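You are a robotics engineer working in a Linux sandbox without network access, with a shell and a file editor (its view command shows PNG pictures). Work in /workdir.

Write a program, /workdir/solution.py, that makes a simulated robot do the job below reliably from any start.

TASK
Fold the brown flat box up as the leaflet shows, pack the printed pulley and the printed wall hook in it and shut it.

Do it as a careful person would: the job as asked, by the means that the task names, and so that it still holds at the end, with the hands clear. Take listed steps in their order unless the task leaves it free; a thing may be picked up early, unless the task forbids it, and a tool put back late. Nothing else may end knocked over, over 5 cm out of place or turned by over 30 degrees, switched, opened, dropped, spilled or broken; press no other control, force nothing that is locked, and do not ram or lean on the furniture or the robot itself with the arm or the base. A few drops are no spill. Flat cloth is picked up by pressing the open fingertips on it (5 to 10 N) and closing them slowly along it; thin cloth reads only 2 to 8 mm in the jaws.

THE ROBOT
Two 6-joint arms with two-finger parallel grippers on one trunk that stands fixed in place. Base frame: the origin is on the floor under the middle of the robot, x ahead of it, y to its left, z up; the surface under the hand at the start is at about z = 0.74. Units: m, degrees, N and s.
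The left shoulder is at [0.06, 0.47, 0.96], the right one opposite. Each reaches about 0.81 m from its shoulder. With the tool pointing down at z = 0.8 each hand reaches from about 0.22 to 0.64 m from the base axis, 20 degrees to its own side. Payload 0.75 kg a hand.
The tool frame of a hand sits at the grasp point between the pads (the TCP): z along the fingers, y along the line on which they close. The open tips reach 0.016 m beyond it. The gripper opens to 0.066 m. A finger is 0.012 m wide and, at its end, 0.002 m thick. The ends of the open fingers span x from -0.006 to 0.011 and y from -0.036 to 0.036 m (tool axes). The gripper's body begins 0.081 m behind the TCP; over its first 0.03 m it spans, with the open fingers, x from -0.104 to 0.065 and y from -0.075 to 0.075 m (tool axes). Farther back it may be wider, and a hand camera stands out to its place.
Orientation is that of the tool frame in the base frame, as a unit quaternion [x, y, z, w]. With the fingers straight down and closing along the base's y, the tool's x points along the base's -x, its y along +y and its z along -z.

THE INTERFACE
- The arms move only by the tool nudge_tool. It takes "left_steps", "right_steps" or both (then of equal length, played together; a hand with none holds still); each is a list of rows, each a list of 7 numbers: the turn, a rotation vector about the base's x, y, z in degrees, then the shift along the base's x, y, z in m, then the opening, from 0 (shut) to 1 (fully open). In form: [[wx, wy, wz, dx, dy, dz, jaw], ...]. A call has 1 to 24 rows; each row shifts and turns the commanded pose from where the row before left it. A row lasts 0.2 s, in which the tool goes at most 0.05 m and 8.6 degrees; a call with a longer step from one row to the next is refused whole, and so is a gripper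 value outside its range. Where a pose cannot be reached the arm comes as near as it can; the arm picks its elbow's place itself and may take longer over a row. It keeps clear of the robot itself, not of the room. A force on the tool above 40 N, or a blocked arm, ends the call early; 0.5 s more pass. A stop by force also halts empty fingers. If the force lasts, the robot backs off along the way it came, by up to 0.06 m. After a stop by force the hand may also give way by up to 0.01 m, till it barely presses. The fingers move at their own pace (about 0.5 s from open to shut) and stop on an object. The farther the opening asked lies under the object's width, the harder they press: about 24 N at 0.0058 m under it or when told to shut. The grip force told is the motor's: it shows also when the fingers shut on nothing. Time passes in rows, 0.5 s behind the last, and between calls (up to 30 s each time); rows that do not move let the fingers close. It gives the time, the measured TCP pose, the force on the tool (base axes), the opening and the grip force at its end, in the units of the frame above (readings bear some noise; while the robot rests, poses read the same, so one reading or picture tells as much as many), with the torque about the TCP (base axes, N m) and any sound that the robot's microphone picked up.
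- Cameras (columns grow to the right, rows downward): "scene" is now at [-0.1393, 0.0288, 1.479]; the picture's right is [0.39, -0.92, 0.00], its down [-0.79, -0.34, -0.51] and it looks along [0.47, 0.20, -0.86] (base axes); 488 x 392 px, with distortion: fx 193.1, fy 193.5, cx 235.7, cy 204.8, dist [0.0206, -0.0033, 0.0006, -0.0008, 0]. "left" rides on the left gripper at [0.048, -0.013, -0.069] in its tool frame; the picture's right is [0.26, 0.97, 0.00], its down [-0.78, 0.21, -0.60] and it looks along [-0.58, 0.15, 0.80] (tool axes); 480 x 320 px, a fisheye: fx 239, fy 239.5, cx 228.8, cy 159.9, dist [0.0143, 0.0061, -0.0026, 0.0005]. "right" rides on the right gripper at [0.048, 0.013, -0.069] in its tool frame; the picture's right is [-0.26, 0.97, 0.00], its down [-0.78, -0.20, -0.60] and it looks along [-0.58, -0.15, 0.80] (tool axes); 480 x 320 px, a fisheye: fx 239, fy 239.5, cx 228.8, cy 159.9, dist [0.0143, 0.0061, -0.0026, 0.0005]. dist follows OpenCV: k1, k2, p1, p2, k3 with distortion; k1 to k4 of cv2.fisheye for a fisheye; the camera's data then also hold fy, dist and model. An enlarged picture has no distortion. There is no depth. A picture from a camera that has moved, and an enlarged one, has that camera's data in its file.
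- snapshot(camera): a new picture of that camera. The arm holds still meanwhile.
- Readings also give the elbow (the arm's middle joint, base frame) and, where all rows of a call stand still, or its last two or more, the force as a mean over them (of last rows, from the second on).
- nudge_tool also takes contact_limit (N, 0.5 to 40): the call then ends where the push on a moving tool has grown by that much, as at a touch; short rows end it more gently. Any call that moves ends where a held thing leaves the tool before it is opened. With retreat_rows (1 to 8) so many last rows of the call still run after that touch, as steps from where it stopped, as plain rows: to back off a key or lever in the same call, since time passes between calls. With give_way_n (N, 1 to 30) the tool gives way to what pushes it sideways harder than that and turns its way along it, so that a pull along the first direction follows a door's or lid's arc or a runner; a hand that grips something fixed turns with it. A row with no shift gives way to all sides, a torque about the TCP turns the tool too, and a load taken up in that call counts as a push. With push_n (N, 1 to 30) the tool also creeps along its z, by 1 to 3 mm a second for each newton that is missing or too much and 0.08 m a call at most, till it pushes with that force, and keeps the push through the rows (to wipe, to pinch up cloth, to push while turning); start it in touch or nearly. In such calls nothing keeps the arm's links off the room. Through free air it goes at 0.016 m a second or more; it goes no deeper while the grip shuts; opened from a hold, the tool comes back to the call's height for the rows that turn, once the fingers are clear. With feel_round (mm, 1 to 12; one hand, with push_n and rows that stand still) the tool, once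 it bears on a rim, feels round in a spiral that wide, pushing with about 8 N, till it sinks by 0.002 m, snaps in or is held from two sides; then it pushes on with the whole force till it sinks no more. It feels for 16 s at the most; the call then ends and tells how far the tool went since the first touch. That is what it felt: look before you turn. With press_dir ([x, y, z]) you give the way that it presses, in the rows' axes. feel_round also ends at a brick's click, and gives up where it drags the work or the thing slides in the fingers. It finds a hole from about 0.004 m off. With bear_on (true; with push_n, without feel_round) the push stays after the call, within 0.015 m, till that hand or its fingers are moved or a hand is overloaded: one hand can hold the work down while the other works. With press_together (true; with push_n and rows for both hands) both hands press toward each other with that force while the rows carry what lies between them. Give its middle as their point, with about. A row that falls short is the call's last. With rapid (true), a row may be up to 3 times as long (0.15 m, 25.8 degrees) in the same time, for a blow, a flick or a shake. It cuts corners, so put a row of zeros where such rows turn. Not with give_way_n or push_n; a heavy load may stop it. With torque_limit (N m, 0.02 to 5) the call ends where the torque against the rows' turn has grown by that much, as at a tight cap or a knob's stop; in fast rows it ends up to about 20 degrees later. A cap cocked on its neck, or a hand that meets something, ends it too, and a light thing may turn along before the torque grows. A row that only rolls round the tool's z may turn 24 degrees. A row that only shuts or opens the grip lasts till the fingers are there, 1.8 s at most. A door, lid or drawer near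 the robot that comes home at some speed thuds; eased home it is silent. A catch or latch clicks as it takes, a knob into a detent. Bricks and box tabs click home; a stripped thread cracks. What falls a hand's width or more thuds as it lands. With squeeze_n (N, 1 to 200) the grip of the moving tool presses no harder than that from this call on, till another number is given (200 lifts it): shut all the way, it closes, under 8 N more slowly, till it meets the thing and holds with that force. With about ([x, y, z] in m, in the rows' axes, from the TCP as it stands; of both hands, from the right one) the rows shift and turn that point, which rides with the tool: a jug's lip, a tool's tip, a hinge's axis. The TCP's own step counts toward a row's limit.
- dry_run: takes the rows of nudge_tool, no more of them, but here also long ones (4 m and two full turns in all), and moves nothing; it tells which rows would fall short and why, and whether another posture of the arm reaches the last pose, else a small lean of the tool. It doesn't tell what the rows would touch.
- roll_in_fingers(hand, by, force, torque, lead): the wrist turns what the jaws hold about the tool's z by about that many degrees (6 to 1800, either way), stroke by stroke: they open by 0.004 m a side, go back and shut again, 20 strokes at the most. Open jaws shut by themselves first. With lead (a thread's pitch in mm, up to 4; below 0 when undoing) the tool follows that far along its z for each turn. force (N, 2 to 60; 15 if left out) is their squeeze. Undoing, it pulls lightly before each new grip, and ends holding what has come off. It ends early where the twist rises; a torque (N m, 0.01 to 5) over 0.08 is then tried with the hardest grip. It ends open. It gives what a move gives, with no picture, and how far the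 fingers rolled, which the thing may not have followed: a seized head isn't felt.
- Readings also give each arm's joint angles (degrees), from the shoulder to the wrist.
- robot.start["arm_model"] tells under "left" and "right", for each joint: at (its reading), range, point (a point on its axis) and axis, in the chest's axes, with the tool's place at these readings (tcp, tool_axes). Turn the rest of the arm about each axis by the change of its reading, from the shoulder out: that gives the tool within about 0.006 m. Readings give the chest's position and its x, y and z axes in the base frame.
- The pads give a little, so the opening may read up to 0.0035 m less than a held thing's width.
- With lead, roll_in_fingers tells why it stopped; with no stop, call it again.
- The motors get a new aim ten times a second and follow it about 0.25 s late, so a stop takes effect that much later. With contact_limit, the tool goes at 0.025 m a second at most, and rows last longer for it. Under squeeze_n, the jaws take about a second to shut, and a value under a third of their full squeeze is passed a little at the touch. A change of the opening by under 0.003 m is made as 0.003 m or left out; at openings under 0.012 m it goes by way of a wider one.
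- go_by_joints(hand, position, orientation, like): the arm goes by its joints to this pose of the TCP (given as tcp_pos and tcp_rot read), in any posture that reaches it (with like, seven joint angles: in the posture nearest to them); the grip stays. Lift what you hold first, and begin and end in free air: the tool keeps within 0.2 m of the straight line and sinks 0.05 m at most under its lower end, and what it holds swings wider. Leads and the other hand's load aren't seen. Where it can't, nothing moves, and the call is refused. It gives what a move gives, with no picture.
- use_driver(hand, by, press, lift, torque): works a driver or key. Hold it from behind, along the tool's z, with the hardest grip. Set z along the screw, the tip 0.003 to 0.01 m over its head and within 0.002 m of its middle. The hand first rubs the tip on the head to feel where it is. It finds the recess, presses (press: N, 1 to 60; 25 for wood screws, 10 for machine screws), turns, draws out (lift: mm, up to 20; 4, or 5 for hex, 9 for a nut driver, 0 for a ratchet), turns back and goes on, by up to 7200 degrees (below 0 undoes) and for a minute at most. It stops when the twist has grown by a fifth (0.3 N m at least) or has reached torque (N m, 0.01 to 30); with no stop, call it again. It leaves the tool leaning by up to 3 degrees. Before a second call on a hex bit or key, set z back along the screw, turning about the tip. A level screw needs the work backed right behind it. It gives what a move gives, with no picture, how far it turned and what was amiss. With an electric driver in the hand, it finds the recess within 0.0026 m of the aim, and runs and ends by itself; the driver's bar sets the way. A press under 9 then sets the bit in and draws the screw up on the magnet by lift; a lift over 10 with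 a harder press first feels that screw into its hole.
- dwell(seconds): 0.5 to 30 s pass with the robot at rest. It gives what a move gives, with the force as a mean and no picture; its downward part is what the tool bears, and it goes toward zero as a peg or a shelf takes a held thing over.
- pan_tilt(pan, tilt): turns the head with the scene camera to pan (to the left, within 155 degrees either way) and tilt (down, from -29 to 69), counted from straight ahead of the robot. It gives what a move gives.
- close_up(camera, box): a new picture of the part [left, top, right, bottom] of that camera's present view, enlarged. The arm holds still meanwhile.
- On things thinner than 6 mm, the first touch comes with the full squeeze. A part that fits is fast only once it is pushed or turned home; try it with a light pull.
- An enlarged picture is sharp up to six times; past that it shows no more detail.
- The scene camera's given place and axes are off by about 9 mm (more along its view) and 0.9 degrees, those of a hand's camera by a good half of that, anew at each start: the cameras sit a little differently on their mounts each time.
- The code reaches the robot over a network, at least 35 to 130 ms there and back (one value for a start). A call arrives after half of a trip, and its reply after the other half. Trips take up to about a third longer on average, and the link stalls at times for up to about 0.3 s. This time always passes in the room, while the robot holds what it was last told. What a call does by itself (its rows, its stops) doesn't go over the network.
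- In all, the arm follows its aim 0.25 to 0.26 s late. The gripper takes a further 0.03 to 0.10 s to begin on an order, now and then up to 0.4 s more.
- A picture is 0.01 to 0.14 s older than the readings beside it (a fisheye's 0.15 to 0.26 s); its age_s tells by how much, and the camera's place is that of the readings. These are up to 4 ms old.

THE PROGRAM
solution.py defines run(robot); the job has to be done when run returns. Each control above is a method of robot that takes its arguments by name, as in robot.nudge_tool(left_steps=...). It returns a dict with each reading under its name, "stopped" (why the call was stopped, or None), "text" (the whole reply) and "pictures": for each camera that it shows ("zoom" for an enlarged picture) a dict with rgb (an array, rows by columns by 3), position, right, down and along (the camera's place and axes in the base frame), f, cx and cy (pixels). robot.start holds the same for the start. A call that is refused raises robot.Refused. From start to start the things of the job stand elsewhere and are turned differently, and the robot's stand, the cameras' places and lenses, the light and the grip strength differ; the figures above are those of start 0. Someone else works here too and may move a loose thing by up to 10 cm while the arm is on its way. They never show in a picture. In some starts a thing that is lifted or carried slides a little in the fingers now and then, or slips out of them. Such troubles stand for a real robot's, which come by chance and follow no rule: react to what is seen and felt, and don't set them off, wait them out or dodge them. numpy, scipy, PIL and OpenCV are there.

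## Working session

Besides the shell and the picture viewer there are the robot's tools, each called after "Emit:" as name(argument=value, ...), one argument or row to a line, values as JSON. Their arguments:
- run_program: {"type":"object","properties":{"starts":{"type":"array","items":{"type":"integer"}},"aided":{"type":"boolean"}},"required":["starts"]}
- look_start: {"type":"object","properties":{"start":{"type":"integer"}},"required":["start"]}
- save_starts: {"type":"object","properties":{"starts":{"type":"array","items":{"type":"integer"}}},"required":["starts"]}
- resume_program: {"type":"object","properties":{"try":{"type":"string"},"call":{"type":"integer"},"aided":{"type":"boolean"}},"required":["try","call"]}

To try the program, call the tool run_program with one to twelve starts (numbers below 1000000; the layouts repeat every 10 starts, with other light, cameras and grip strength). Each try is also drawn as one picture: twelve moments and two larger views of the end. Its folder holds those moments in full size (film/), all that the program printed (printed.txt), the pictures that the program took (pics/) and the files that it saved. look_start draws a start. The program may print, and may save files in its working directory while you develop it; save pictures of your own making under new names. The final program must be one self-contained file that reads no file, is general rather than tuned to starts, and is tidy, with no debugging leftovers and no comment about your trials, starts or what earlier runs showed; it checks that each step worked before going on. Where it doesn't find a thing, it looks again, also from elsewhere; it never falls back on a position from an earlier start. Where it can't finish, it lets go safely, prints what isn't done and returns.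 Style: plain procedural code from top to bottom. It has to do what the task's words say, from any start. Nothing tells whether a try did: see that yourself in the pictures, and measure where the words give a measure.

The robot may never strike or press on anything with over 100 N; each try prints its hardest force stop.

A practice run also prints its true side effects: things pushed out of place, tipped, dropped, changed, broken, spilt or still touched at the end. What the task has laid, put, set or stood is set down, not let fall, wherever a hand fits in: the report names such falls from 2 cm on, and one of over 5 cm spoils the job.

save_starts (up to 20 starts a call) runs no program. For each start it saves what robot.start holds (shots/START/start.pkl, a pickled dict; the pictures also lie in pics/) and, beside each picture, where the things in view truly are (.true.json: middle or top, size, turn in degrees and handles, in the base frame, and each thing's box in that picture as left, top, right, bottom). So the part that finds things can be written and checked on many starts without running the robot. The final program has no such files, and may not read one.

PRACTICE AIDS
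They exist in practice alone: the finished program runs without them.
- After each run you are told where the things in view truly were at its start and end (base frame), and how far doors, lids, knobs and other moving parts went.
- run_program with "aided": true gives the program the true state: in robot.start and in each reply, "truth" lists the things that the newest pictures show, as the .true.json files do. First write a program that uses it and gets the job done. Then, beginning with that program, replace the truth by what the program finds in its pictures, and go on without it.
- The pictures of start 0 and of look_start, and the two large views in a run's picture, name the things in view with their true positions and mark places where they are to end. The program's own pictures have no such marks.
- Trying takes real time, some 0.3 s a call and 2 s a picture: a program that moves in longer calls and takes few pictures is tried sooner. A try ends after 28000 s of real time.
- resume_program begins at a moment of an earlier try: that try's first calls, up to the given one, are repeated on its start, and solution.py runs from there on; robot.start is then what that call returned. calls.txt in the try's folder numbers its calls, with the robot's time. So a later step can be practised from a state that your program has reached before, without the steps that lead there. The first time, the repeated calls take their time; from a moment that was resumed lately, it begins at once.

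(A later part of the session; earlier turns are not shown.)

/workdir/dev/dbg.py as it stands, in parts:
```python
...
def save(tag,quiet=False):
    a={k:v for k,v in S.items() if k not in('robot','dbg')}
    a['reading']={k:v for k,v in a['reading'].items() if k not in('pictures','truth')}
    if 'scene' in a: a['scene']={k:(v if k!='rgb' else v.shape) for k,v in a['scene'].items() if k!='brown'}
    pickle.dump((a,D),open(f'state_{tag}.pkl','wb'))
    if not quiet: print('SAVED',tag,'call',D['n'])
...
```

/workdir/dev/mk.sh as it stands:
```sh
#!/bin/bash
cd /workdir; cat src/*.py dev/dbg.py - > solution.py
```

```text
truly, parts that move: brown flat box lid turns from 90 (shut) to 0 (open) degrees: 0 at the start, -7.6 to 95.1 on the way, 95.1 at the end; brown flat box right lid wing turns from 90 (shut) to 0 (open) degrees: 0 at the start, 0 to 157.8 on the way, 92.5 at the end; brown flat box back wall turns from 90 (shut) to 0 (open) degrees: -0 at the start, -1.1 to 90.6 on the way, 87.6 at the end; brown flat box right back ear turns from 90 (shut) to 0 (open) degrees: 0 at the start, -5.4 to 149.3 on the way, 90.5 at the end; brown flat box lid flap turns from 90 (shut) to 0 (open) degrees: 0 at the start, -19.8 to 98.3 on the way, 84.6 at the end; brown flat box left lid wing turns from 90 (shut) to 0 (open) degrees: 0 at the start, -0.2 to 156.6 on the way, 92.6 at the end; brown flat box left back ear turns from 90 (shut) to 0 (open) degrees: 0 at the start, -1.2 to 150.3 on the way, 90.5 at the end; brown flat box right side turns from 90 (shut) to 0 (open) degrees: 0 at the start, 0 to 137.2 on the way, 89.7 at the end
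The box is folded, packed and shut.

start 106: the program ran to its end; ended at 908 s after 449 calls; force stops 0; side effects: none; picture: runs/096_start106/film.png
truly, at the start (base frame, m): brown flat box middle [0.434, 0.014, 0.741], turned 170.0 degrees; printed pulley middle [0.653, 0.134, 0.749], turned 99.0 degrees; brown flat box inside top [0.434, 0.012, 0.743], turned 170.0 degrees; printed wall hook middle [0.566, -0.216, 0.749], turned -100.0 degrees; brown flat box right front ear middle [0.348, 0.133, 0.741], turned to -0.0 degrees (shut 90.0, open 0.0); brown flat box inner wall middle [0.461, 0.166, 0.741], turned to 0.0 degrees (shut 90.0, open 0.0); brown flat box wall top middle [0.456, 0.14, 0.741], turned to -0.0 degrees (shut 90.0, open 0.0); brown flat box front wall middle [0.452, 0.113, 0.741], turned to -0.0 degrees (shut 90.0, open 0.0); brown flat box lid flap middle [0.384, -0.269, 0.741], turned to 0.0 degrees (shut 90.0, open 0.0); brown flat box left lid wing middle [0.494, -0.199, 0.741], turned to 0.0 degrees (shut 90.0, open 0.0); brown flat box lid middle [0.4, -0.18, 0.741], turned to 0.0 degrees (shut 90.0, open 0.0); brown flat box right side middle [0.33, 0.032, 0.741], turned to -0.0 degrees (shut 90.0, open 0.0); pin cap middle [0.375, 0.345, 0.746], turned 90.0 degrees; gear crank middle [0.445, 0.372, 0.754], turned -90.0 degrees; brown flat box left front ear middle [0.556, 0.096, 0.741], turned to -0.0 degrees (shut 90.0, open 0.0); brown flat box left back ear middle [0.521, -0.103, 0.741], turned to 0.0 degrees (shut 90.0, open 0.0)
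truly, at the end (base frame, m): brown flat box middle [0.418, 0.053, 0.741], turned -176.0 degrees; printed pulley middle [0.39, 0.045, 0.752], turned 132.0 degrees; brown flat box wall top middle [0.413, 0.126, 0.789], turned to 91.0 degrees (shut 90.0, open 0.0); brown flat box front wall middle [0.412, 0.129, 0.766], turned to 89.5 degrees (shut 90.0, open 0.0); brown flat box inner wall middle [0.413, 0.123, 0.766], turned to 89.6 degrees (shut 90.0, open 0.0); brown flat box lid flap middle [0.413, 0.118, 0.766], turned to 84.2 degrees (shut 90.0, open 0.0); brown flat box lid middle [0.418, 0.045, 0.788], turned to 94.0 degrees (shut 90.0, open 0.0); brown flat box right lid wing middle [0.342, 0.043, 0.769], turned to 92.9 degrees (shut 90.0, open 0.0); brown flat box right side middle [0.336, 0.047, 0.766], turned to 89.5 degrees (shut 90.0, open 0.0); folded teal t-shirt middle [0.392, -0.515, 0.771], turned -89.0 degrees; brown flat box left side middle [0.499, 0.058, 0.766], turned to 89.5 degrees (shut 90.0, open 0.0); folded teal t-shirt middle [0.395, -0.511, 0.75], turned -91.0 degrees; gear crank middle [0.445, 0.372, 0.754], turned -90.0 degrees; brown flat box back wall middle [0.423, -0.025, 0.766], turned to 87.5 degrees (shut 90.0, open 0.0); three-armed bridge middle [0.588, 0.365, 0.746], turned -90.0 degrees; sun gear middle [0.385, 0.535, 0.769], turned -83.0 degrees
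truly, parts that move: brown flat box right front ear turns from 90 (shut) to 0 (open) degrees: -0 at the start, -3 to 125.8 on the way, 89.6 at the end; brown flat box inner wall turns from 90 (shut) to 0 (open) degrees: 0 at the start, 0 to 107.3 on the way, 89.6 at the end; brown flat box wall top turns from 90 (shut) to 0 (open) degrees: -0 at the start, -0.1 to 98 on the way, 91 at the end; brown flat box front wall turns from 90 (shut) to 0 (open) degrees: -0 at the start, -0.2 to 95.7 on the way, 89.5 at the end; brown flat box lid flap turns from 90 (shut) to 0 (open) degrees: 0 at the start, -10.7 to 97.6 on the way, 84.2 at the end; brown flat box left lid wing turns from 90 (shut) to 0 (open) degrees: 0 at the start, 0 to 160.6 on the way, 88.1 at the end; brown flat box lid turns from 90 (shut) to 0 (open) degrees: 0 at the start, -4.1 to 94 on the way, 94 at the end; brown flat box right side turns from 90 (shut) to 0 (open) degrees: -0 at the start, -0 to 135.9 on the way, 89.5 at the end
The box is folded, packed and shut.

start 107: the program ran to its end; ended at 1022 s after 528 calls; force stops 0; side effects: none; picture: runs/096_start107/film.png
truly, at the start (base frame, m): brown flat box middle [0.483, 0.05, 0.742], turned 164.0 degrees; printed pulley middle [0.655, 0.1, 0.749], turned 90.0 degrees; brown flat box inside top [0.483, 0.049, 0.743], turned 164.0 degrees; printed wall hook middle [0.639, -0.081, 0.749], turned -109.0 degrees; brown flat box right front ear middle [0.41, 0.178, 0.741], turned to 0.0 degrees (shut 90.0, open 0.0); brown flat box right side middle [0.382, 0.079, 0.742], turned to 0.0 degrees (shut 90.0, open 0.0); brown flat box front wall middle [0.511, 0.147, 0.741], turned to 0.0 degrees (shut 90.0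, open 0.0); brown flat box wall top middle [0.519, 0.173, 0.741], turned to 0.0 degrees (shut 90.0, open 0.0); pin cap middle [0.375, 0.345, 0.746], turned 90.0 degrees; brown flat box inner wall middle [0.526, 0.199, 0.741], turned to 0.0 degrees (shut 90.0, open 0.0); brown flat box right lid wing middle [0.337, -0.115, 0.741], turned to 0.0 degrees (shut 90.0, open 0.0); gear crank middle [0.445, 0.372, 0.754], turned -90.0 degrees; brown flat box lid middle [0.429, -0.138, 0.741], turned to 0.0 degrees (shut 90.0, open 0.0); brown flat box right back ear middle [0.354, -0.017, 0.742], turned to 0.0 degrees (shut 90.0, open 0.0); pin cap middle [0.375, 0.4, 0.746], turned 90.0 degrees; brown flat box lid flap middle [0.404, -0.226, 0.741], turned to 0.0 degrees (shut 90.0, open 0.0)
truly, at the end (base frame, m): brown flat box middle [0.411, 0.058, 0.741], turned -176.0 degrees; printed pulley middle [0.38, 0.052, 0.752], turned 122.0 degrees; brown flat box wall top middle [0.407, 0.131, 0.789], turned to 91.0 degrees (shut 90.0, open 0.0); brown flat box front wall middle [0.406, 0.134, 0.766], turned to 89.4 degrees (shut 90.0, open 0.0); brown flat box inner wall middle [0.407, 0.128, 0.766], turned to 89.3 degrees (shut 90.0, open 0.0); brown flat box lid flap middle [0.407, 0.123, 0.767], turned to 84.6 degrees (shut 90.0, open 0.0); brown flat box lid middle [0.412, 0.051, 0.788], turned to 93.8 degrees (shut 90.0, open 0.0); brown flat box right lid wing middle [0.336, 0.048, 0.77], turned to 92.3 degrees (shut 90.0, open 0.0); brown flat box right side middle [0.33, 0.052, 0.766], turned to 89.4 degrees (shut 90.0, open 0.0); folded teal t-shirt middle [0.392, -0.515, 0.771], turned -89.0 degrees; pin cap middle [0.375, 0.345, 0.746], turned 90.0 degrees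; brown flat box left side middle [0.493, 0.063, 0.766], turned to 89.4 degrees (shut 90.0, open 0.0); folded teal t-shirt middle [0.395, -0.51, 0.75], turned -91.0 degrees; gear crank middle [0.445, 0.372, 0.754], turned -90.0 degrees; pin cap middle [0.375, 0.4, 0.746], turned 90.0 degrees; brown flat box back wall middle [0.416, -0.02, 0.766], turned to 87.4 degrees (shut 90.0, open 0.0)
truly, parts that move: brown flat box right front ear turns from 90 (shut) to 0 (open) degrees: 0 at the start, -3.9 to 126.3 on the way, 89.6 at the end; brown flat box right side turns from 90 (shut) to 0 (open) degrees: 0 at the start, 0 to 135.9 on the way, 89.4 at the end; brown flat box front wall turns from 90 (shut) to 0 (open) degrees: 0 at the start, -0.2 to 95.6 on the way, 89.4 at the end; brown flat box wall top turns from 90 (shut) to 0 (open) degrees: 0 at the start, -0.4 to 97.9 on the way, 91 at the end; brown flat box inner wall turns from 90 (shut) to 0 (open) degrees: 0 at the start, 0 to 109.4 on the way, 89.3 at the end; brown flat box right lid wing turns from 90 (shut) to 0 (open) degrees: 0 at the start, 0 to 156.1 on the way, 92.3 at the end; brown flat box lid turns from 90 (shut) to 0 (open) degrees: 0 at the start, -6.5 to 93.8 on the way, 93.8 at the end; brown flat box right back ear turns from 90 (shut) to 0 (open) degrees: 0 at the start, -2.9 to 150.3 on the way, 89.5 at the end
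The box is folded, packed and shut.

start 108: the program ran to its end; ended at 957 s after 483 calls; force stops 0; side effects: none; picture: runs/096_start108/film.png
truly, at the start (base frame, m): brown flat box middle [0.479, 0.077, 0.741], turned 162.0 degrees; printed pulley middle [0.655, 0.1, 0.749], turned 90.0 degrees; brown flat box inside top [0.479, 0.076, 0.743], turned 162.0 degrees; printed wall hook middle [0.652, -0.205, 0.749], turned -60.0 degrees; brown flat box right front ear middle [0.411, 0.208, 0.741], turned to -0.0 degrees (shut 90.0, open 0.0); pin cap middle [0.375, 0.345, 0.746], turned 90.0 degrees; brown flat box right side middle [0.379, 0.11, 0.741], turned to -0.0 degrees (shut 90.0, open 0.0); brown flat box wall top middle [0.519, 0.199, 0.741], turned to -0.0 degrees (shut 90.0, open 0.0); brown flat box front wall middle [0.511, 0.173, 0.741], turned to -0.0 degrees (shut 90.0, open 0.0); brown flat box inner wall middle [0.528, 0.225, 0.741], turned to 0.0 degrees (shut 90.0, open 0.0); gear crank middle [0.445, 0.372, 0.754], turned -90.0 degrees; pin cap middle [0.375, 0.4, 0.746], turned 90.0 degrees; three-armed bridge middle [0.588, 0.365, 0.746], turned -90.0 degrees; pin cap middle [0.375, 0.455, 0.746], turned 90.0 degrees; brown flat box right back ear middle [0.348, 0.015, 0.741], turned to 0.0 degrees (shut 90.0, open 0.0); brown flat box left front ear middle [0.612, 0.142, 0.741], turned to -0.0 degrees (shut 90.0, open 0.0)
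truly, at the end (base frame, m): brown flat box middle [0.419, 0.055, 0.741], turned -177.0 degrees; printed pulley middle [0.387, 0.048, 0.752], turned 124.0 degrees; brown flat box wall top middle [0.415, 0.129, 0.79], turned to 90.2 degrees (shut 90.0, open 0.0); brown flat box front wall middle [0.415, 0.132, 0.766], turned to 89.5 degrees (shut 90.0, open 0.0); brown flat box inner wall middle [0.415, 0.125, 0.766], turned to 90.3 degrees (shut 90.0, open 0.0); brown flat box lid flap middle [0.416, 0.121, 0.767], turned to 84.3 degrees (shut 90.0, open 0.0); brown flat box lid middle [0.419, 0.048, 0.788], turned to 93.9 degrees (shut 90.0, open 0.0); brown flat box right lid wing middle [0.343, 0.047, 0.769], turned to 92.4 degrees (shut 90.0, open 0.0); brown flat box right side middle [0.337, 0.051, 0.766], turned to 89.5 degrees (shut 90.0, open 0.0); folded teal t-shirt middle [0.392, -0.515, 0.771], turned -89.0 degrees; brown flat box left side middle [0.501, 0.06, 0.766], turned to 89.5 degrees (shut 90.0, open 0.0); folded teal t-shirt middle [0.395, -0.511, 0.75], turned -91.0 degrees; gear crank middle [0.445, 0.372, 0.754], turned -90.0 degrees; brown flat box back wall middle [0.423, -0.022, 0.766], turned to 87.5 degrees (shut 90.0, open 0.0); three-armed bridge middle [0.588, 0.365, 0.746], turned -90.0 degrees; sun gear middle [0.385, 0.535, 0.769], turned -83.0 degrees
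truly, parts that move: brown flat box right front ear turns from 90 (shut) to 0 (open) degrees: -0 at the start, -6.2 to 126.6 on the way, 89.6 at the end; brown flat box right side turns from 90 (shut) to 0 (open) degrees: -0 at the start, -0 to 134.9 on the way, 89.5 at the end; brown flat box wall top turns from 90 (shut) to 0 (open) degrees: -0 at the start, -0.2 to 97.6 on the way, 90.2 at the end; brown flat box front wall turns from 90 (shut) to 0 (open) degrees: -0 at the start, -0.2 to 94.9 on the way, 89.5 at the end; brown flat box inner wall turns from 90 (shut) to 0 (open) degrees: 0 at the start, 0 to 108.5 on the way, 90.3 at the end; brown flat box right back ear turns from 90 (shut) to 0 (open) degrees: 0 at the start, -1.2 to 148.8 on the way, 89.5 at the end; brown flat box left front ear turns from 90 (shut) to 0 (open) degrees: -0 at the start, -1.8 to 128.3 on the way, 89.6 at the end; brown flat box lid flap turns from 90 (shut) to 0 (open) degrees: 0 at the start, -25.3 to 97.8 on the way, 84.3 at the end
The box is folded, packed and shut.

start 109: the program ran to its end; ended at 1007 s after 525 calls; force stops 1, the hardest at 40 N; side effects: none; picture: runs/096_start109/film.png
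truly, at the start (base frame, m): brown flat box middle [0.421, -0.054, 0.741], turned -165.0 degrees; printed pulley middle [0.597, 0.15, 0.749], turned 81.0 degrees; brown flat box inside top [0.422, -0.055, 0.743], turned -165.0 degrees; printed wall hook middle [0.649, -0.184, 0.749], turned -116.0 degrees; brown flat box right back ear middle [0.345, -0.177, 0.741], turned to 0.0 degrees (shut 90.0, open 0.0); brown flat box right lid wing middle [0.38, -0.27, 0.741], turned to 0.0 degrees (shut 90.0, open 0.0); brown flat box back wall middle [0.447, -0.151, 0.741], turned to -0.0 degrees (shut 90.0, open 0.0); brown flat box lid middle [0.471, -0.243, 0.741], turned to 0.0 degrees (shut 90.0, open 0.0); planet gear middle [0.385, 0.695, 0.752], turned 101.0 degrees; brown flat box right side middle [0.319, -0.08, 0.741], turned to -0.0 degrees (shut 90.0, open 0.0); planet gear middle [0.41, 0.772, 0.752], turned 112.0 degrees; brown flat box lid flap middle [0.494, -0.331, 0.741], turned to 0.0 degrees (shut 90.0, open 0.0); sun gear middle [0.385, 0.535, 0.769], turned -83.0 degrees; brown flat box left lid wing middle [0.564, -0.222, 0.741], turned to 0.0 degrees (shut 90.0, open 0.0); brown flat box left back ear middle [0.549, -0.124, 0.741], turned to 0.0 degrees (shut 90.0, open 0.0); brown flat box right front ear middle [0.293, 0.019, 0.741], turned to -0.0 degrees (shut 90.0, open 0.0)
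truly, at the end (base frame, m): brown flat box middle [0.413, 0.058, 0.741], turned -177.0 degrees; printed pulley middle [0.381, 0.05, 0.752], turned 113.0 degrees; printed wall hook middle [0.454, 0.048, 0.752], turned -88.0 degrees; brown flat box wall top middle [0.409, 0.132, 0.789], turned to 91.6 degrees (shut 90.0, open 0.0); brown flat box front wall middle [0.408, 0.135, 0.766], turned to 89.5 degrees (shut 90.0, open 0.0); brown flat box inner wall middle [0.409, 0.129, 0.766], turned to 88.9 degrees (shut 90.0, open 0.0); brown flat box lid flap middle [0.409, 0.124, 0.766], turned to 84.3 degrees (shut 90.0, open 0.0); brown flat box lid middle [0.413, 0.051, 0.788], turned to 93.9 degrees (shut 90.0, open 0.0); brown flat box right lid wing middle [0.337, 0.05, 0.769], turned to 92.6 degrees (shut 90.0, open 0.0); brown flat box right side middle [0.331, 0.054, 0.766], turned to 89.5 degrees (shut 90.0, open 0.0); folded teal t-shirt middle [0.392, -0.515, 0.771], turned -89.0 degrees; pin cap middle [0.375, 0.345, 0.746], turned 90.0 degrees; brown flat box left lid wing middle [0.489, 0.058, 0.769], turned to 94.1 degrees (shut 90.0, open 0.0); brown flat box left side middle [0.494, 0.063, 0.766], turned to 89.5 degrees (shut 90.0, open 0.0); folded teal t-shirt middle [0.395, -0.51, 0.75], turned -91.0 degrees; gear crank middle [0.445, 0.372, 0.754], turned -90.0 degrees
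truly, parts that move: brown flat box right back ear turns from 90 (shut) to 0 (open) degrees: 0 at the start, -1.4 to 151.2 on the way, 89.4 at the end; brown flat box right lid wing turns from 90 (shut) to 0 (open) degrees: 0 at the start, 0 to 158.2 on the way, 92.6 at the end; brown flat box back wall turns from 90 (shut) to 0 (open) degrees: -0 at the start, -1.2 to 90.6 on the way, 87.5 at the end; brown flat box lid turns from 90 (shut) to 0 (open) degrees: 0 at the start, -4.5 to 93.9 on the way, 93.9 at the end; brown flat box right side turns from 90 (shut) to 0 (open) degrees: -0 at the start, -0 to 135 on the way, 89.5 at the end; brown flat box lid flap turns from 90 (shut) to 0 (open) degrees: 0 at the start, -21.5 to 96.7 on the way, 84.3 at the end; brown flat box left lid wing turns from 90 (shut) to 0 (open) degrees: 0 at the start, 0 to 159 on the way, 94.1 at the end; brown flat box left back ear turns from 90 (shut) to 0 (open) degrees: 0 at the start, -2.2 to 151.8 on the way, 89.4 at the end
Trying to fold the front wall up: a move ended early: stopped in row 2 (left hand): the force on the tool passed its limit at 40 N (the readings are from after the stop); the commanded pose is now the measured one.
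The box is folded, packed and shut.
```

View /workdir/runs/096_start104/film.png

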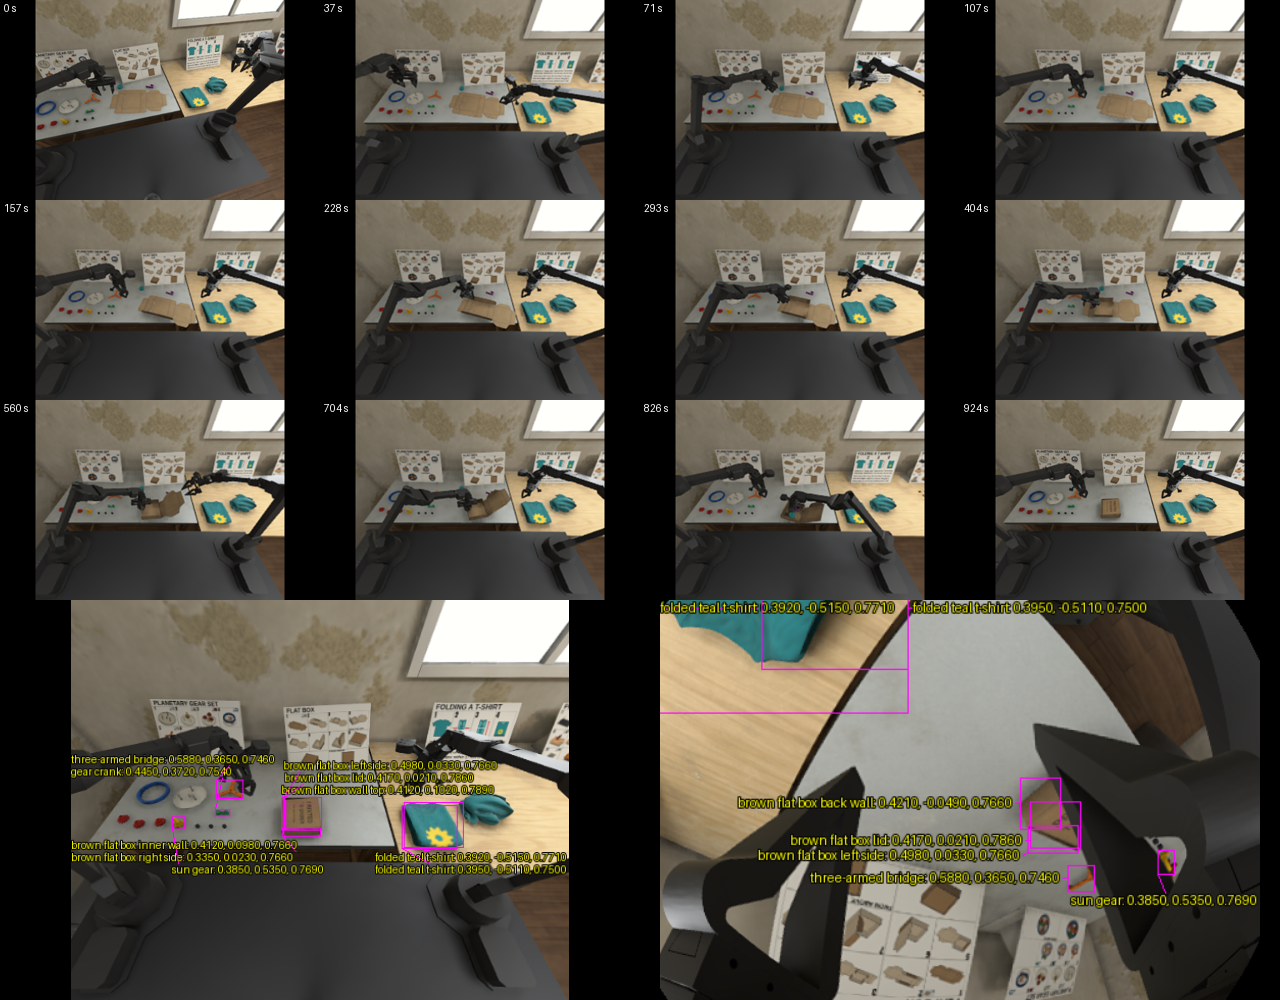

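```bash
cd /workdir && ls runs/096_start104 runs/096_start104/film && ls start0 start0/pics && ls
```

```text
runs/096_start104:
calls.txt
film
film.png
pics
printed.txt
solution.py

runs/096_start104/film:
00_0s.png
01_37s.png
02_71s.png
03_107s.png
04_157s.png
05_228s.png
06_293s.png
07_404s.png
08_560s.png
09_704s.png
10_826s.png
11_924s.png
start0:
pics

start0/pics:
000_left.json
000_left.png
000_right.json
000_right.png
000_scene.json
000_scene.png
dev
pics
runs
shots
solution.py
src
src_088
src_095
start0
```

```bash
cd /workdir && cat > dev/ends.py <<'EOF'
import sys,glob
from PIL import Image,ImageDraw
runs=sorted(glob.glob(f'/workdir/runs/{sys.argv[1]}_*'))
W=320;H=257
cols=4
tiles=[]
for r in runs:
    z=sorted(glob.glob(r+'/pics/*zoom*.png'))
    for k in (-4,-1):
        im=Image.open(z[k]).convert('RGB'); w,h=im.size
        im=im.crop((int(w*.15),int(h*.1),int(w*.85),int(h*.8))).resize((W,H))
        ImageDraw.Draw(im).text((3,3),r.split('/')[-1],fill=(255,255,0)); tiles.append(im)
out=Image.new('RGB',(W*cols,H*((len(tiles)+cols-1)//cols)))
for i,t in enumerate(tiles): out.paste(t,(W*(i%cols),H*(i//cols)))
out.save('/tmp/ends.png')
EOF
python3 dev/ends.py 096; ls runs/096_start104/pics | tail -12
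```

```text
492_zoom.json
492_zoom.png
494_zoom.json
494_zoom.png
499_zoom.json
499_zoom.png
504_zoom.json
504_zoom.png
506_zoom.json
506_zoom.png
531_zoom.json
531_zoom.png
```

View /tmp/ends.png

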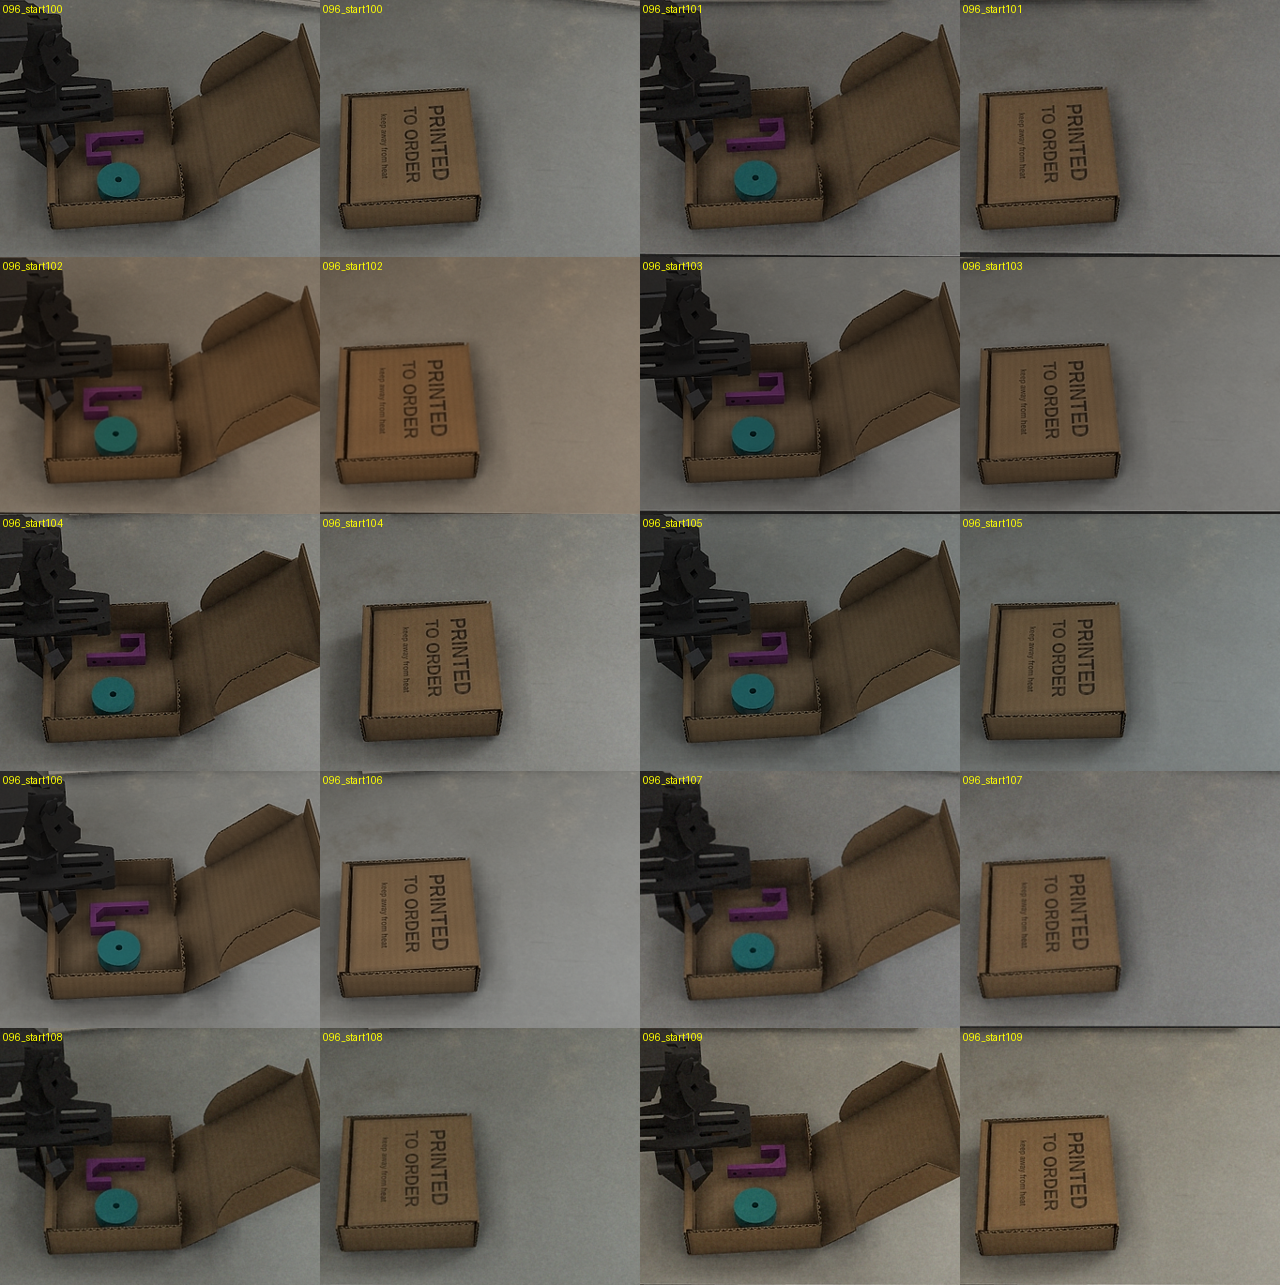

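```bash
cd /workdir && dev/mk.sh </dev/null && tail -3 solution.py | head -2
```

```text
    for st in STEPS[:last]:
        if not perform(*st): print('GAVE UP'); break
```

Emit:
run_program(
  starts=[41230,7771,90212,5553,612344,3335,88806,12347,450018,999999],
  aided=true,
)

```text
start 41230: the program ran to its end; ended at 1043 s after 538 calls; force stops 1, the hardest at 40 N; side effects: none; picture: runs/097_start41230/film.png
truly, at the start (base frame, m): brown flat box middle [0.435, 0.032, 0.741], turned 151.0 degrees; printed pulley middle [0.636, 0.155, 0.749], turned 121.0 degrees; brown flat box inside top [0.434, 0.031, 0.743], turned 151.0 degrees; printed wall hook middle [0.626, -0.047, 0.749], turned -62.0 degrees; brown flat box right front ear middle [0.393, 0.173, 0.741], turned to -0.0 degrees (shut 90.0, open 0.0); brown flat box right side middle [0.343, 0.084, 0.741], turned to -0.0 degrees (shut 90.0, open 0.0); pin cap middle [0.375, 0.345, 0.746], turned 90.0 degrees; brown flat box wall top middle [0.498, 0.144, 0.741], turned to -0.0 degrees (shut 90.0, open 0.0); brown flat box front wall middle [0.484, 0.12, 0.741], turned to -0.0 degrees (shut 90.0, open 0.0); folded teal t-shirt middle [0.392, -0.515, 0.771], turned -89.0 degrees; brown flat box inner wall middle [0.511, 0.167, 0.741], turned to 0.0 degrees (shut 90.0, open 0.0); gear crank middle [0.445, 0.372, 0.754], turned -90.0 degrees; pin cap middle [0.375, 0.4, 0.746], turned 90.0 degrees; folded teal t-shirt middle [0.395, -0.51, 0.75], turned -91.0 degrees; brown flat box right back ear middle [0.294, -0.004, 0.741], turned to 0.0 degrees (shut 90.0, open 0.0); pin cap middle [0.375, 0.455, 0.746], turned 90.0 degrees
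truly, at the end (base frame, m): brown flat box middle [0.414, 0.065, 0.741], turned -175.0 degrees; printed pulley middle [0.383, 0.055, 0.752], turned 152.0 degrees; printed wall hook middle [0.437, 0.055, 0.752], turned 94.0 degrees; brown flat box wall top middle [0.408, 0.138, 0.789], turned to 90.6 degrees (shut 90.0, open 0.0); brown flat box front wall middle [0.408, 0.141, 0.766], turned to 89.5 degrees (shut 90.0, open 0.0); brown flat box inner wall middle [0.409, 0.135, 0.766], turned to 89.8 degrees (shut 90.0, open 0.0); brown flat box lid flap middle [0.409, 0.13, 0.767], turned to 84.6 degrees (shut 90.0, open 0.0); brown flat box lid middle [0.415, 0.058, 0.788], turned to 93.7 degrees (shut 90.0, open 0.0); brown flat box right lid wing middle [0.337, 0.054, 0.77], turned to 88.5 degrees (shut 90.0, open 0.0); brown flat box right side middle [0.333, 0.058, 0.766], turned to 89.4 degrees (shut 90.0, open 0.0); folded teal t-shirt middle [0.392, -0.515, 0.771], turned -89.0 degrees; brown flat box left side middle [0.496, 0.071, 0.766], turned to 89.4 degrees (shut 90.0, open 0.0); pin cap middle [0.375, 0.345, 0.746], turned 90.0 degrees; folded teal t-shirt middle [0.395, -0.51, 0.75], turned -91.0 degrees; gear crank middle [0.445, 0.372, 0.754], turned -90.0 degrees; brown flat box back wall middle [0.42, -0.013, 0.766], turned to 87.4 degrees (shut 90.0, open 0.0)
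truly, parts that move: brown flat box right front ear turns from 90 (shut) to 0 (open) degrees: -0 at the start, -3.4 to 126.4 on the way, 89.6 at the end; brown flat box right side turns from 90 (shut) to 0 (open) degrees: -0 at the start, -0 to 131.7 on the way, 89.4 at the end; brown flat box wall top turns from 90 (shut) to 0 (open) degrees: -0 at the start, -0.2 to 97.6 on the way, 90.6 at the end; brown flat box front wall turns from 90 (shut) to 0 (open) degrees: -0 at the start, -0.2 to 95.8 on the way, 89.5 at the end; brown flat box inner wall turns from 90 (shut) to 0 (open) degrees: 0 at the start, 0 to 107 on the way, 89.8 at the end; brown flat box right back ear turns from 90 (shut) to 0 (open) degrees: 0 at the start, -0.9 to 150.3 on the way, 89.5 at the end; brown flat box lid flap turns from 90 (shut) to 0 (open) degrees: 0 at the start, -8.9 to 98.2 on the way, 84.6 at the end; brown flat box left lid wing turns from 90 (shut) to 0 (open) degrees: 0 at the start, -0.4 to 157.2 on the way, 92.2 at the end

start 7771: the program ran to its end; ended at 942 s after 483 calls; force stops 1, the hardest at 40 N; side effects: none; picture: runs/097_start7771/film.png
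truly, at the start (base frame, m): brown flat box middle [0.481, 0.074, 0.741], turned 165.0 degrees; printed pulley middle [0.655, 0.1, 0.749], turned 90.0 degrees; brown flat box inside top [0.481, 0.072, 0.743], turned 165.0 degrees; printed wall hook middle [0.61, -0.205, 0.749], turned -101.0 degrees; brown flat box right lid wing middle [0.336, -0.093, 0.741], turned to 0.0 degrees (shut 90.0, open 0.0); planet gear middle [0.385, 0.695, 0.752], turned 101.0 degrees; brown flat box lid flap middle [0.405, -0.203, 0.741], turned to 0.0 degrees (shut 90.0, open 0.0); brown flat box lid middle [0.429, -0.115, 0.741], turned to 0.0 degrees (shut 90.0, open 0.0); planet gear middle [0.41, 0.772, 0.752], turned 112.0 degrees; brown flat box right back ear middle [0.353, 0.006, 0.741], turned to 0.0 degrees (shut 90.0, open 0.0); brown flat box back wall middle [0.454, -0.023, 0.741], turned to -0.0 degrees (shut 90.0, open 0.0); brown flat box left lid wing middle [0.52, -0.143, 0.741], turned to 0.0 degrees (shut 90.0, open 0.0); sun gear middle [0.385, 0.535, 0.769], turned -83.0 degrees; brown flat box left back ear middle [0.556, -0.051, 0.741], turned to 0.0 degrees (shut 90.0, open 0.0); brown flat box right side middle [0.379, 0.102, 0.741], turned to -0.0 degrees (shut 90.0, open 0.0); ring gear middle [0.56, 0.715, 0.748], turned -90.0 degrees
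truly, at the end (base frame, m): brown flat box middle [0.407, 0.062, 0.741], turned -176.0 degrees; printed pulley middle [0.376, 0.055, 0.752], turned 121.0 degrees; brown flat box inside top [0.407, 0.06, 0.743], turned -176.0 degrees; brown flat box wall top middle [0.401, 0.135, 0.789], turned to 90.5 degrees (shut 90.0, open 0.0); brown flat box front wall middle [0.401, 0.138, 0.766], turned to 89.5 degrees (shut 90.0, open 0.0); brown flat box lid flap middle [0.402, 0.127, 0.767], turned to 84.5 degrees (shut 90.0, open 0.0); brown flat box inner wall middle [0.401, 0.132, 0.766], turned to 90.0 degrees (shut 90.0, open 0.0); brown flat box lid middle [0.407, 0.055, 0.788], turned to 93.7 degrees (shut 90.0, open 0.0); brown flat box right lid wing middle [0.331, 0.052, 0.77], turned to 93.9 degrees (shut 90.0, open 0.0); brown flat box right side middle [0.325, 0.056, 0.766], turned to 89.4 degrees (shut 90.0, open 0.0); folded teal t-shirt middle [0.392, -0.515, 0.771], turned -89.0 degrees; brown flat box left side middle [0.488, 0.068, 0.766], turned to 89.4 degrees (shut 90.0, open 0.0); folded teal t-shirt middle [0.395, -0.511, 0.75], turned -91.0 degrees; gear crank middle [0.445, 0.372, 0.754], turned -90.0 degrees; brown flat box back wall middle [0.412, -0.016, 0.766], turned to 87.4 degrees (shut 90.0, open 0.0); three-armed bridge middle [0.588, 0.365, 0.746], turned -90.0 degrees
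truly, parts that move: brown flat box right lid wing turns from 90 (shut) to 0 (open) degrees: 0 at the start, 0 to 158.8 on the way, 93.9 at the end; brown flat box lid flap turns from 90 (shut) to 0 (open) degrees: 0 at the start, -30.1 to 102.8 on the way, 84.5 at the end; brown flat box lid turns from 90 (shut) to 0 (open) degrees: 0 at the start, -6.7 to 93.7 on the way, 93.7 at the end; brown flat box right back ear turns from 90 (shut) to 0 (open) degrees: 0 at the start, -3.1 to 150.8 on the way, 89.5 at the end; brown flat box back wall turns from 90 (shut) to 0 (open) degrees: -0 at the start, -1.2 to 90.6 on the way, 87.4 at the end; brown flat box left lid wing turns from 90 (shut) to 0 (open) degrees: 0 at the start, -0.3 to 157.6 on the way, 93.3 at the end; brown flat box left back ear turns from 90 (shut) to 0 (open) degrees: 0 at the start, -0.9 to 151.4 on the way, 89.5 at the end; brown flat box right side turns from 90 (shut) to 0 (open) degrees: -0 at the start, -0 to 136 on the way, 89.4 at the end

start 90212: the program ran to its end; ended at 960 s after 484 calls; force stops 0; side effects: none; picture: runs/097_start90212/film.png
truly, at the start (base frame, m): brown flat box middle [0.472, -0.099, 0.741], turned -171.0 degrees; printed pulley middle [0.596, 0.175, 0.749], turned 124.0 degrees; brown flat box inside top [0.472, -0.101, 0.743], turned -171.0 degrees; printed wall hook middle [0.665, -0.156, 0.749], turned -58.0 degrees; brown flat box right back ear middle [0.384, -0.215, 0.741], turned to 0.0 degrees (shut 90.0, open 0.0); planet gear middle [0.385, 0.695, 0.752], turned 101.0 degrees; brown flat box right lid wing middle [0.409, -0.311, 0.741], turned to 0.0 degrees (shut 90.0, open 0.0); brown flat box back wall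 middle [0.488, -0.199, 0.741], turned to -0.0 degrees (shut 90.0, open 0.0); planet gear middle [0.41, 0.772, 0.752], turned 112.0 degrees; brown flat box lid middle [0.503, -0.293, 0.741], turned to 0.0 degrees (shut 90.0, open 0.0); brown flat box right side middle [0.368, -0.116, 0.741], turned to -0.0 degrees (shut 90.0, open 0.0); sun gear middle [0.385, 0.535, 0.769], turned -83.0 degrees; brown flat box lid flap middle [0.517, -0.383, 0.741], turned to 0.0 degrees (shut 90.0, open 0.0); brown flat box left lid wing middle [0.597, -0.281, 0.741], turned to 0.0 degrees (shut 90.0, open 0.0); brown flat box left back ear middle [0.592, -0.182, 0.741], turned to 0.0 degrees (shut 90.0, open 0.0); ring gear middle [0.56, 0.715, 0.748], turned -90.0 degrees
truly, at the end (base frame, m): brown flat box middle [0.41, 0.052, 0.741], turned -177.0 degrees; printed pulley middle [0.379, 0.042, 0.752], turned 138.0 degrees; brown flat box wall top middle [0.406, 0.126, 0.79], turned to 89.8 degrees (shut 90.0, open 0.0); brown flat box front wall middle [0.406, 0.129, 0.766], turned to 89.5 degrees (shut 90.0, open 0.0); brown flat box inner wall middle [0.407, 0.122, 0.766], turned to 90.4 degrees (shut 90.0, open 0.0); brown flat box lid flap middle [0.407, 0.118, 0.767], turned to 84.6 degrees (shut 90.0, open 0.0); brown flat box lid middle [0.411, 0.045, 0.788], turned to 93.9 degrees (shut 90.0, open 0.0); brown flat box right lid wing middle [0.335, 0.044, 0.769], turned to 93.5 degrees (shut 90.0, open 0.0); brown flat box right side middle [0.329, 0.048, 0.766], turned to 89.5 degrees (shut 90.0, open 0.0); brown flat box left lid wing middle [0.486, 0.052, 0.769], turned to 92.8 degrees (shut 90.0, open 0.0); folded teal t-shirt middle [0.392, -0.515, 0.771],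 turned -89.0 degrees; brown flat box left side middle [0.492, 0.057, 0.766], turned to 89.4 degrees (shut 90.0, open 0.0); folded teal t-shirt middle [0.395, -0.511, 0.75], turned -91.0 degrees; gear crank middle [0.445, 0.372, 0.754], turned -90.0 degrees; brown flat box back wall middle [0.414, -0.025, 0.766], turned to 87.5 degrees (shut 90.0, open 0.0); three-armed bridge middle [0.588, 0.365, 0.746], turned -90.0 degrees
truly, parts that move: brown flat box right back ear turns from 90 (shut) to 0 (open) degrees: 0 at the start, -2.7 to 150.2 on the way, 89.5 at the end; brown flat box right lid wing turns from 90 (shut) to 0 (open) degrees: 0 at the start, -0.2 to 158.1 on the way, 93.5 at the end; brown flat box back wall turns from 90 (shut) to 0 (open) degrees: -0 at the start, -1.1 to 90.6 on the way, 87.5 at the end; brown flat box lid turns from 90 (shut) to 0 (open) degrees: 0 at the start, -9.9 to 93.9 on the way, 93.9 at the end; brown flat box right side turns from 90 (shut) to 0 (open) degrees: -0 at the start, -0 to 135.8 on the way, 89.5 at the end; brown flat box lid flap turns from 90 (shut) to 0 (open) degrees: 0 at the start, -29.9 to 100.2 on the way, 84.6 at the end; brown flat box left lid wing turns from 90 (shut) to 0 (open) degrees: 0 at the start, 0 to 156.7 on the way, 92.8 at the end; brown flat box left back ear turns from 90 (shut) to 0 (open) degrees: 0 at the start, -1.3 to 151.1 on the way, 89.5 at the end

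start 5553: the program ran to its end; ended at 888 s after 456 calls; force stops 0; side effects: none; picture: runs/097_start5553/film.png
truly, at the start (base frame, m): brown flat box middle [0.462, -0.088, 0.741], turned 173.0 degrees; printed pulley middle [0.556, 0.155, 0.749], turned 79.0 degrees; brown flat box inside top [0.462, -0.089, 0.743], turned 173.0 degrees; printed wall hook middle [0.621, -0.204, 0.749], turned -94.0 degrees; brown flat box right front ear middle [0.37, 0.027, 0.741], turned to -0.0 degrees (shut 90.0, open 0.0); brown flat box inner wall middle [0.482, 0.066, 0.741], turned to 0.0 degrees (shut 90.0, open 0.0); brown flat box wall top middle [0.478, 0.04, 0.741], turned to 0.0 degrees (shut 90.0, open 0.0); brown flat box front wall middle [0.475, 0.012, 0.741], turned to -0.0 degrees (shut 90.0, open 0.0); brown flat box right side middle [0.357, -0.074, 0.741], turned to -0.0 degrees (shut 90.0, open 0.0); brown flat box right back ear middle [0.345, -0.174, 0.741], turned to 0.0 degrees (shut 90.0, open 0.0); brown flat box right lid wing middle [0.343, -0.273, 0.741], turned to 0.0 degrees (shut 90.0, open 0.0); brown flat box back wall middle [0.449, -0.188, 0.741], turned to -0.0 degrees (shut 90.0, open 0.0); brown flat box left front ear middle [0.58, 0.001, 0.741], turned to -0.0 degrees (shut 90.0, open 0.0); brown flat box lid middle [0.438, -0.282, 0.741], turned to 0.0 degrees (shut 90.0, open 0.0); pin cap middle [0.375, 0.345, 0.746], turned 90.0 degrees; brown flat box left side middle [0.567, -0.101, 0.741], turned to -0.0 degrees (shut 90.0, open 0.0)
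truly, at the end (base frame, m): brown flat box middle [0.412, 0.053, 0.741], turned -176.0 degrees; printed pulley middle [0.382, 0.045, 0.752], turned 111.0 degrees; brown flat box inside top [0.413, 0.051, 0.743], turned -176.0 degrees; printed wall hook middle [0.455, 0.042, 0.752], turned -88.0 degrees; brown flat box wall top middle [0.408, 0.126, 0.789], turned to 92.5 degrees (shut 90.0, open 0.0); brown flat box front wall middle [0.408, 0.129, 0.766], turned to 89.5 degrees (shut 90.0, open 0.0); brown flat box inner wall middle [0.408, 0.123, 0.766], turned to 87.9 degrees (shut 90.0, open 0.0); brown flat box lid flap middle [0.408, 0.118, 0.766], turned to 84.2 degrees (shut 90.0, open 0.0); brown flat box lid middle [0.413, 0.046, 0.787], turned to 94.2 degrees (shut 90.0, open 0.0); brown flat box right lid wing middle [0.337, 0.043, 0.769], turned to 92.1 degrees (shut 90.0, open 0.0); brown flat box right side middle [0.331, 0.048, 0.766], turned to 89.5 degrees (shut 90.0, open 0.0); folded teal t-shirt middle [0.392, -0.515, 0.771], turned -89.0 degrees; brown flat box left side middle [0.494, 0.058, 0.766], turned to 89.5 degrees (shut 90.0, open 0.0); folded teal t-shirt middle [0.395, -0.51, 0.75], turned -91.0 degrees; gear crank middle [0.445, 0.372, 0.754], turned -90.0 degrees; pin cap middle [0.375, 0.4, 0.746], turned 90.0 degrees
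truly, parts that move: brown flat box right front ear turns from 90 (shut) to 0 (open) degrees: -0 at the start, -4.8 to 126.3 on the way, 89.6 at the end; brown flat box inner wall turns from 90 (shut) to 0 (open) degrees: 0 at the start, 0 to 106.4 on the way, 87.9 at the end; brown flat box wall top turns from 90 (shut) to 0 (open) degrees: 0 at the start, -0.1 to 97.9 on the way, 92.5 at the end; brown flat box front wall turns from 90 (shut) to 0 (open) degrees: -0 at the start, -0.2 to 95.1 on the way, 89.5 at the end; brown flat box right side turns from 90 (shut) to 0 (open) degrees: -0 at the start, -0 to 136.8 on the way, 89.5 at the end; brown flat box right back ear turns from 90 (shut) to 0 (open) degrees: 0 at the start, -4.7 to 145.4 on the way, 89.4 at the end; brown flat box right lid wing turns from 90 (shut) to 0 (open) degrees: 0 at the start, -0.4 to 157.4 on the way, 92.1 at the end; brown flat box back wall turns from 90 (shut) to 0 (open) degrees: -0 at the start, -1.1 to 90.6 on the way, 87.5 at the end

start 612344: the program ran to its end; ended at 1023 s after 520 calls; force stops 0; side effects: none; picture: runs/097_start612344/film.png
truly, at the start (base frame, m): brown flat box middle [0.482, 0.033, 0.741], turned 169.0 degrees; printed pulley middle [0.671, 0.122, 0.749], turned 100.0 degrees; brown flat box inside top [0.482, 0.031, 0.743], turned 169.0 degrees; printed wall hook middle [0.617, -0.157, 0.749], turned -114.0 degrees; brown flat box right front ear middle [0.398, 0.153, 0.741], turned to -0.0 degrees (shut 90.0, open 0.0); brown flat box right lid wing middle [0.351, -0.145, 0.741], turned to 0.0 degrees (shut 90.0, open 0.0); brown flat box wall top middle [0.506, 0.159, 0.741], turned to -0.0 degrees (shut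 90.0, open 0.0); brown flat box inner wall middle [0.511, 0.185, 0.741], turned to 0.0 degrees (shut 90.0, open 0.0); brown flat box front wall middle [0.501, 0.132, 0.741], turned to -0.0 degrees (shut 90.0, open 0.0); brown flat box right side middle [0.378, 0.053, 0.741], turned to -0.0 degrees (shut 90.0, open 0.0); pin cap middle [0.375, 0.345, 0.746], turned 90.0 degrees; brown flat box right back ear middle [0.359, -0.046, 0.741], turned to 0.0 degrees (shut 90.0, open 0.0); brown flat box lid middle [0.445, -0.16, 0.741], turned to 0.0 degrees (shut 90.0, open 0.0); gear crank middle [0.445, 0.372, 0.754], turned -90.0 degrees; brown flat box lid flap middle [0.428, -0.249, 0.741], turned to 0.0 degrees (shut 90.0, open 0.0); pin cap middle [0.375, 0.4, 0.746], turned 90.0 degrees
truly, at the end (base frame, m): brown flat box middle [0.417, 0.028, 0.741], turned -176.0 degrees; printed pulley middle [0.386, 0.023, 0.752], turned 134.0 degrees; brown flat box wall top middle [0.412, 0.101, 0.79], turned to 90.6 degrees (shut 90.0, open 0.0); brown flat box front wall middle [0.412, 0.105, 0.766], turned to 89.4 degrees (shut 90.0, open 0.0); brown flat box inner wall middle [0.413, 0.098, 0.766], turned to 88.6 degrees (shut 90.0, open 0.0); brown flat box lid flap middle [0.413, 0.093, 0.763], turned to 84.6 degrees (shut 90.0, open 0.0); brown flat box lid middle [0.417, 0.021, 0.786], turned to 95.1 degrees (shut 90.0, open 0.0); folded teal t-shirt middle [0.392, -0.515, 0.771], turned -89.0 degrees; brown flat box right side middle [0.335, 0.023, 0.766], turned to 89.7 degrees (shut 90.0, open 0.0); brown flat box right lid wing middle [0.341, 0.019, 0.768], turned to 92.9 degrees (shut 90.0, open 0.0); folded teal t-shirt middle [0.395, -0.511, 0.75], turned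 -91.0 degrees; gear crank middle [0.445, 0.372, 0.754], turned -90.0 degrees; brown flat box left side middle [0.498, 0.033, 0.766], turned to 89.7 degrees (shut 90.0, open 0.0); brown flat box back wall middle [0.422, -0.049, 0.766], turned to 87.5 degrees (shut 90.0, open 0.0); three-armed bridge middle [0.588, 0.365, 0.746], turned -90.0 degrees; sun gear middle [0.385, 0.535, 0.769], turned -83.0 degrees
truly, parts that move: brown flat box right front ear turns from 90 (shut) to 0 (open) degrees: -0 at the start, -4 to 124.3 on the way, 89.6 at the end; brown flat box right lid wing turns from 90 (shut) to 0 (open) degrees: 0 at the start, 0 to 156.7 on the way, 92.9 at the end; brown flat box wall top turns from 90 (shut) to 0 (open) degrees: -0 at the start, -0.2 to 98.1 on the way, 90.6 at the end; brown flat box inner wall turns from 90 (shut) to 0 (open) degrees: 0 at the start, 0 to 106.2 on the way, 88.6 at the end; brown flat box front wall turns from 90 (shut) to 0 (open) degrees: -0 at the start, -0.2 to 95.3 on the way, 89.4 at the end; brown flat box right side turns from 90 (shut) to 0 (open) degrees: -0 at the start, -0 to 136.5 on the way, 89.7 at the end; brown flat box right back ear turns from 90 (shut) to 0 (open) degrees: 0 at the start, -4 to 148 on the way, 90.8 at the end; brown flat box lid turns from 90 (shut) to 0 (open) degrees: 0 at the start, -8.3 to 95.1 on the way, 95.1 at the end

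start 3335: the program ran to its end; ended at 1021 s after 516 calls; force stops 1, the hardest at 40 N; side effects: none; picture: runs/097_start3335/film.png
truly, at the start (base frame, m): brown flat box middle [0.454, -0.07, 0.741], turned 161.0 degrees; printed pulley middle [0.663, 0.123, 0.749], turned 110.0 degrees; brown flat box inside top [0.453, -0.071, 0.743], turned 161.0 degrees; printed wall hook middle [0.657, -0.12, 0.749], turned -115.0 degrees; brown flat box right lid wing middle [0.3, -0.228, 0.741], turned to 0.0 degrees (shut 90.0, open 0.0); brown flat box lid middle [0.391, -0.256, 0.741], turned to 0.0 degrees (shut 90.0, open 0.0); planet gear middle [0.385, 0.695, 0.752], turned 101.0 degrees; brown flat box back wall middle [0.422, -0.165, 0.741], turned to -0.0 degrees (shut 90.0, open 0.0); brown flat box right back ear middle [0.322, -0.131, 0.741], turned to 0.0 degrees (shut 90.0, open 0.0); planet gear middle [0.41, 0.772, 0.752], turned 112.0 degrees; brown flat box lid flap middle [0.362, -0.342, 0.741], turned to 0.0 degrees (shut 90.0, open 0.0); brown flat box left lid wing middle [0.481, -0.289, 0.741], turned to 0.0 degrees (shut 90.0, open 0.0); sun gear middle [0.385, 0.535, 0.769], turned -83.0 degrees; brown flat box left back ear middle [0.522, -0.198, 0.741], turned to 0.0 degrees (shut 90.0, open 0.0); brown flat box right side middle [0.354, -0.036, 0.741], turned to 0.0 degrees (shut 90.0, open 0.0); ring gear middle [0.56, 0.715, 0.748], turned -90.0 degrees
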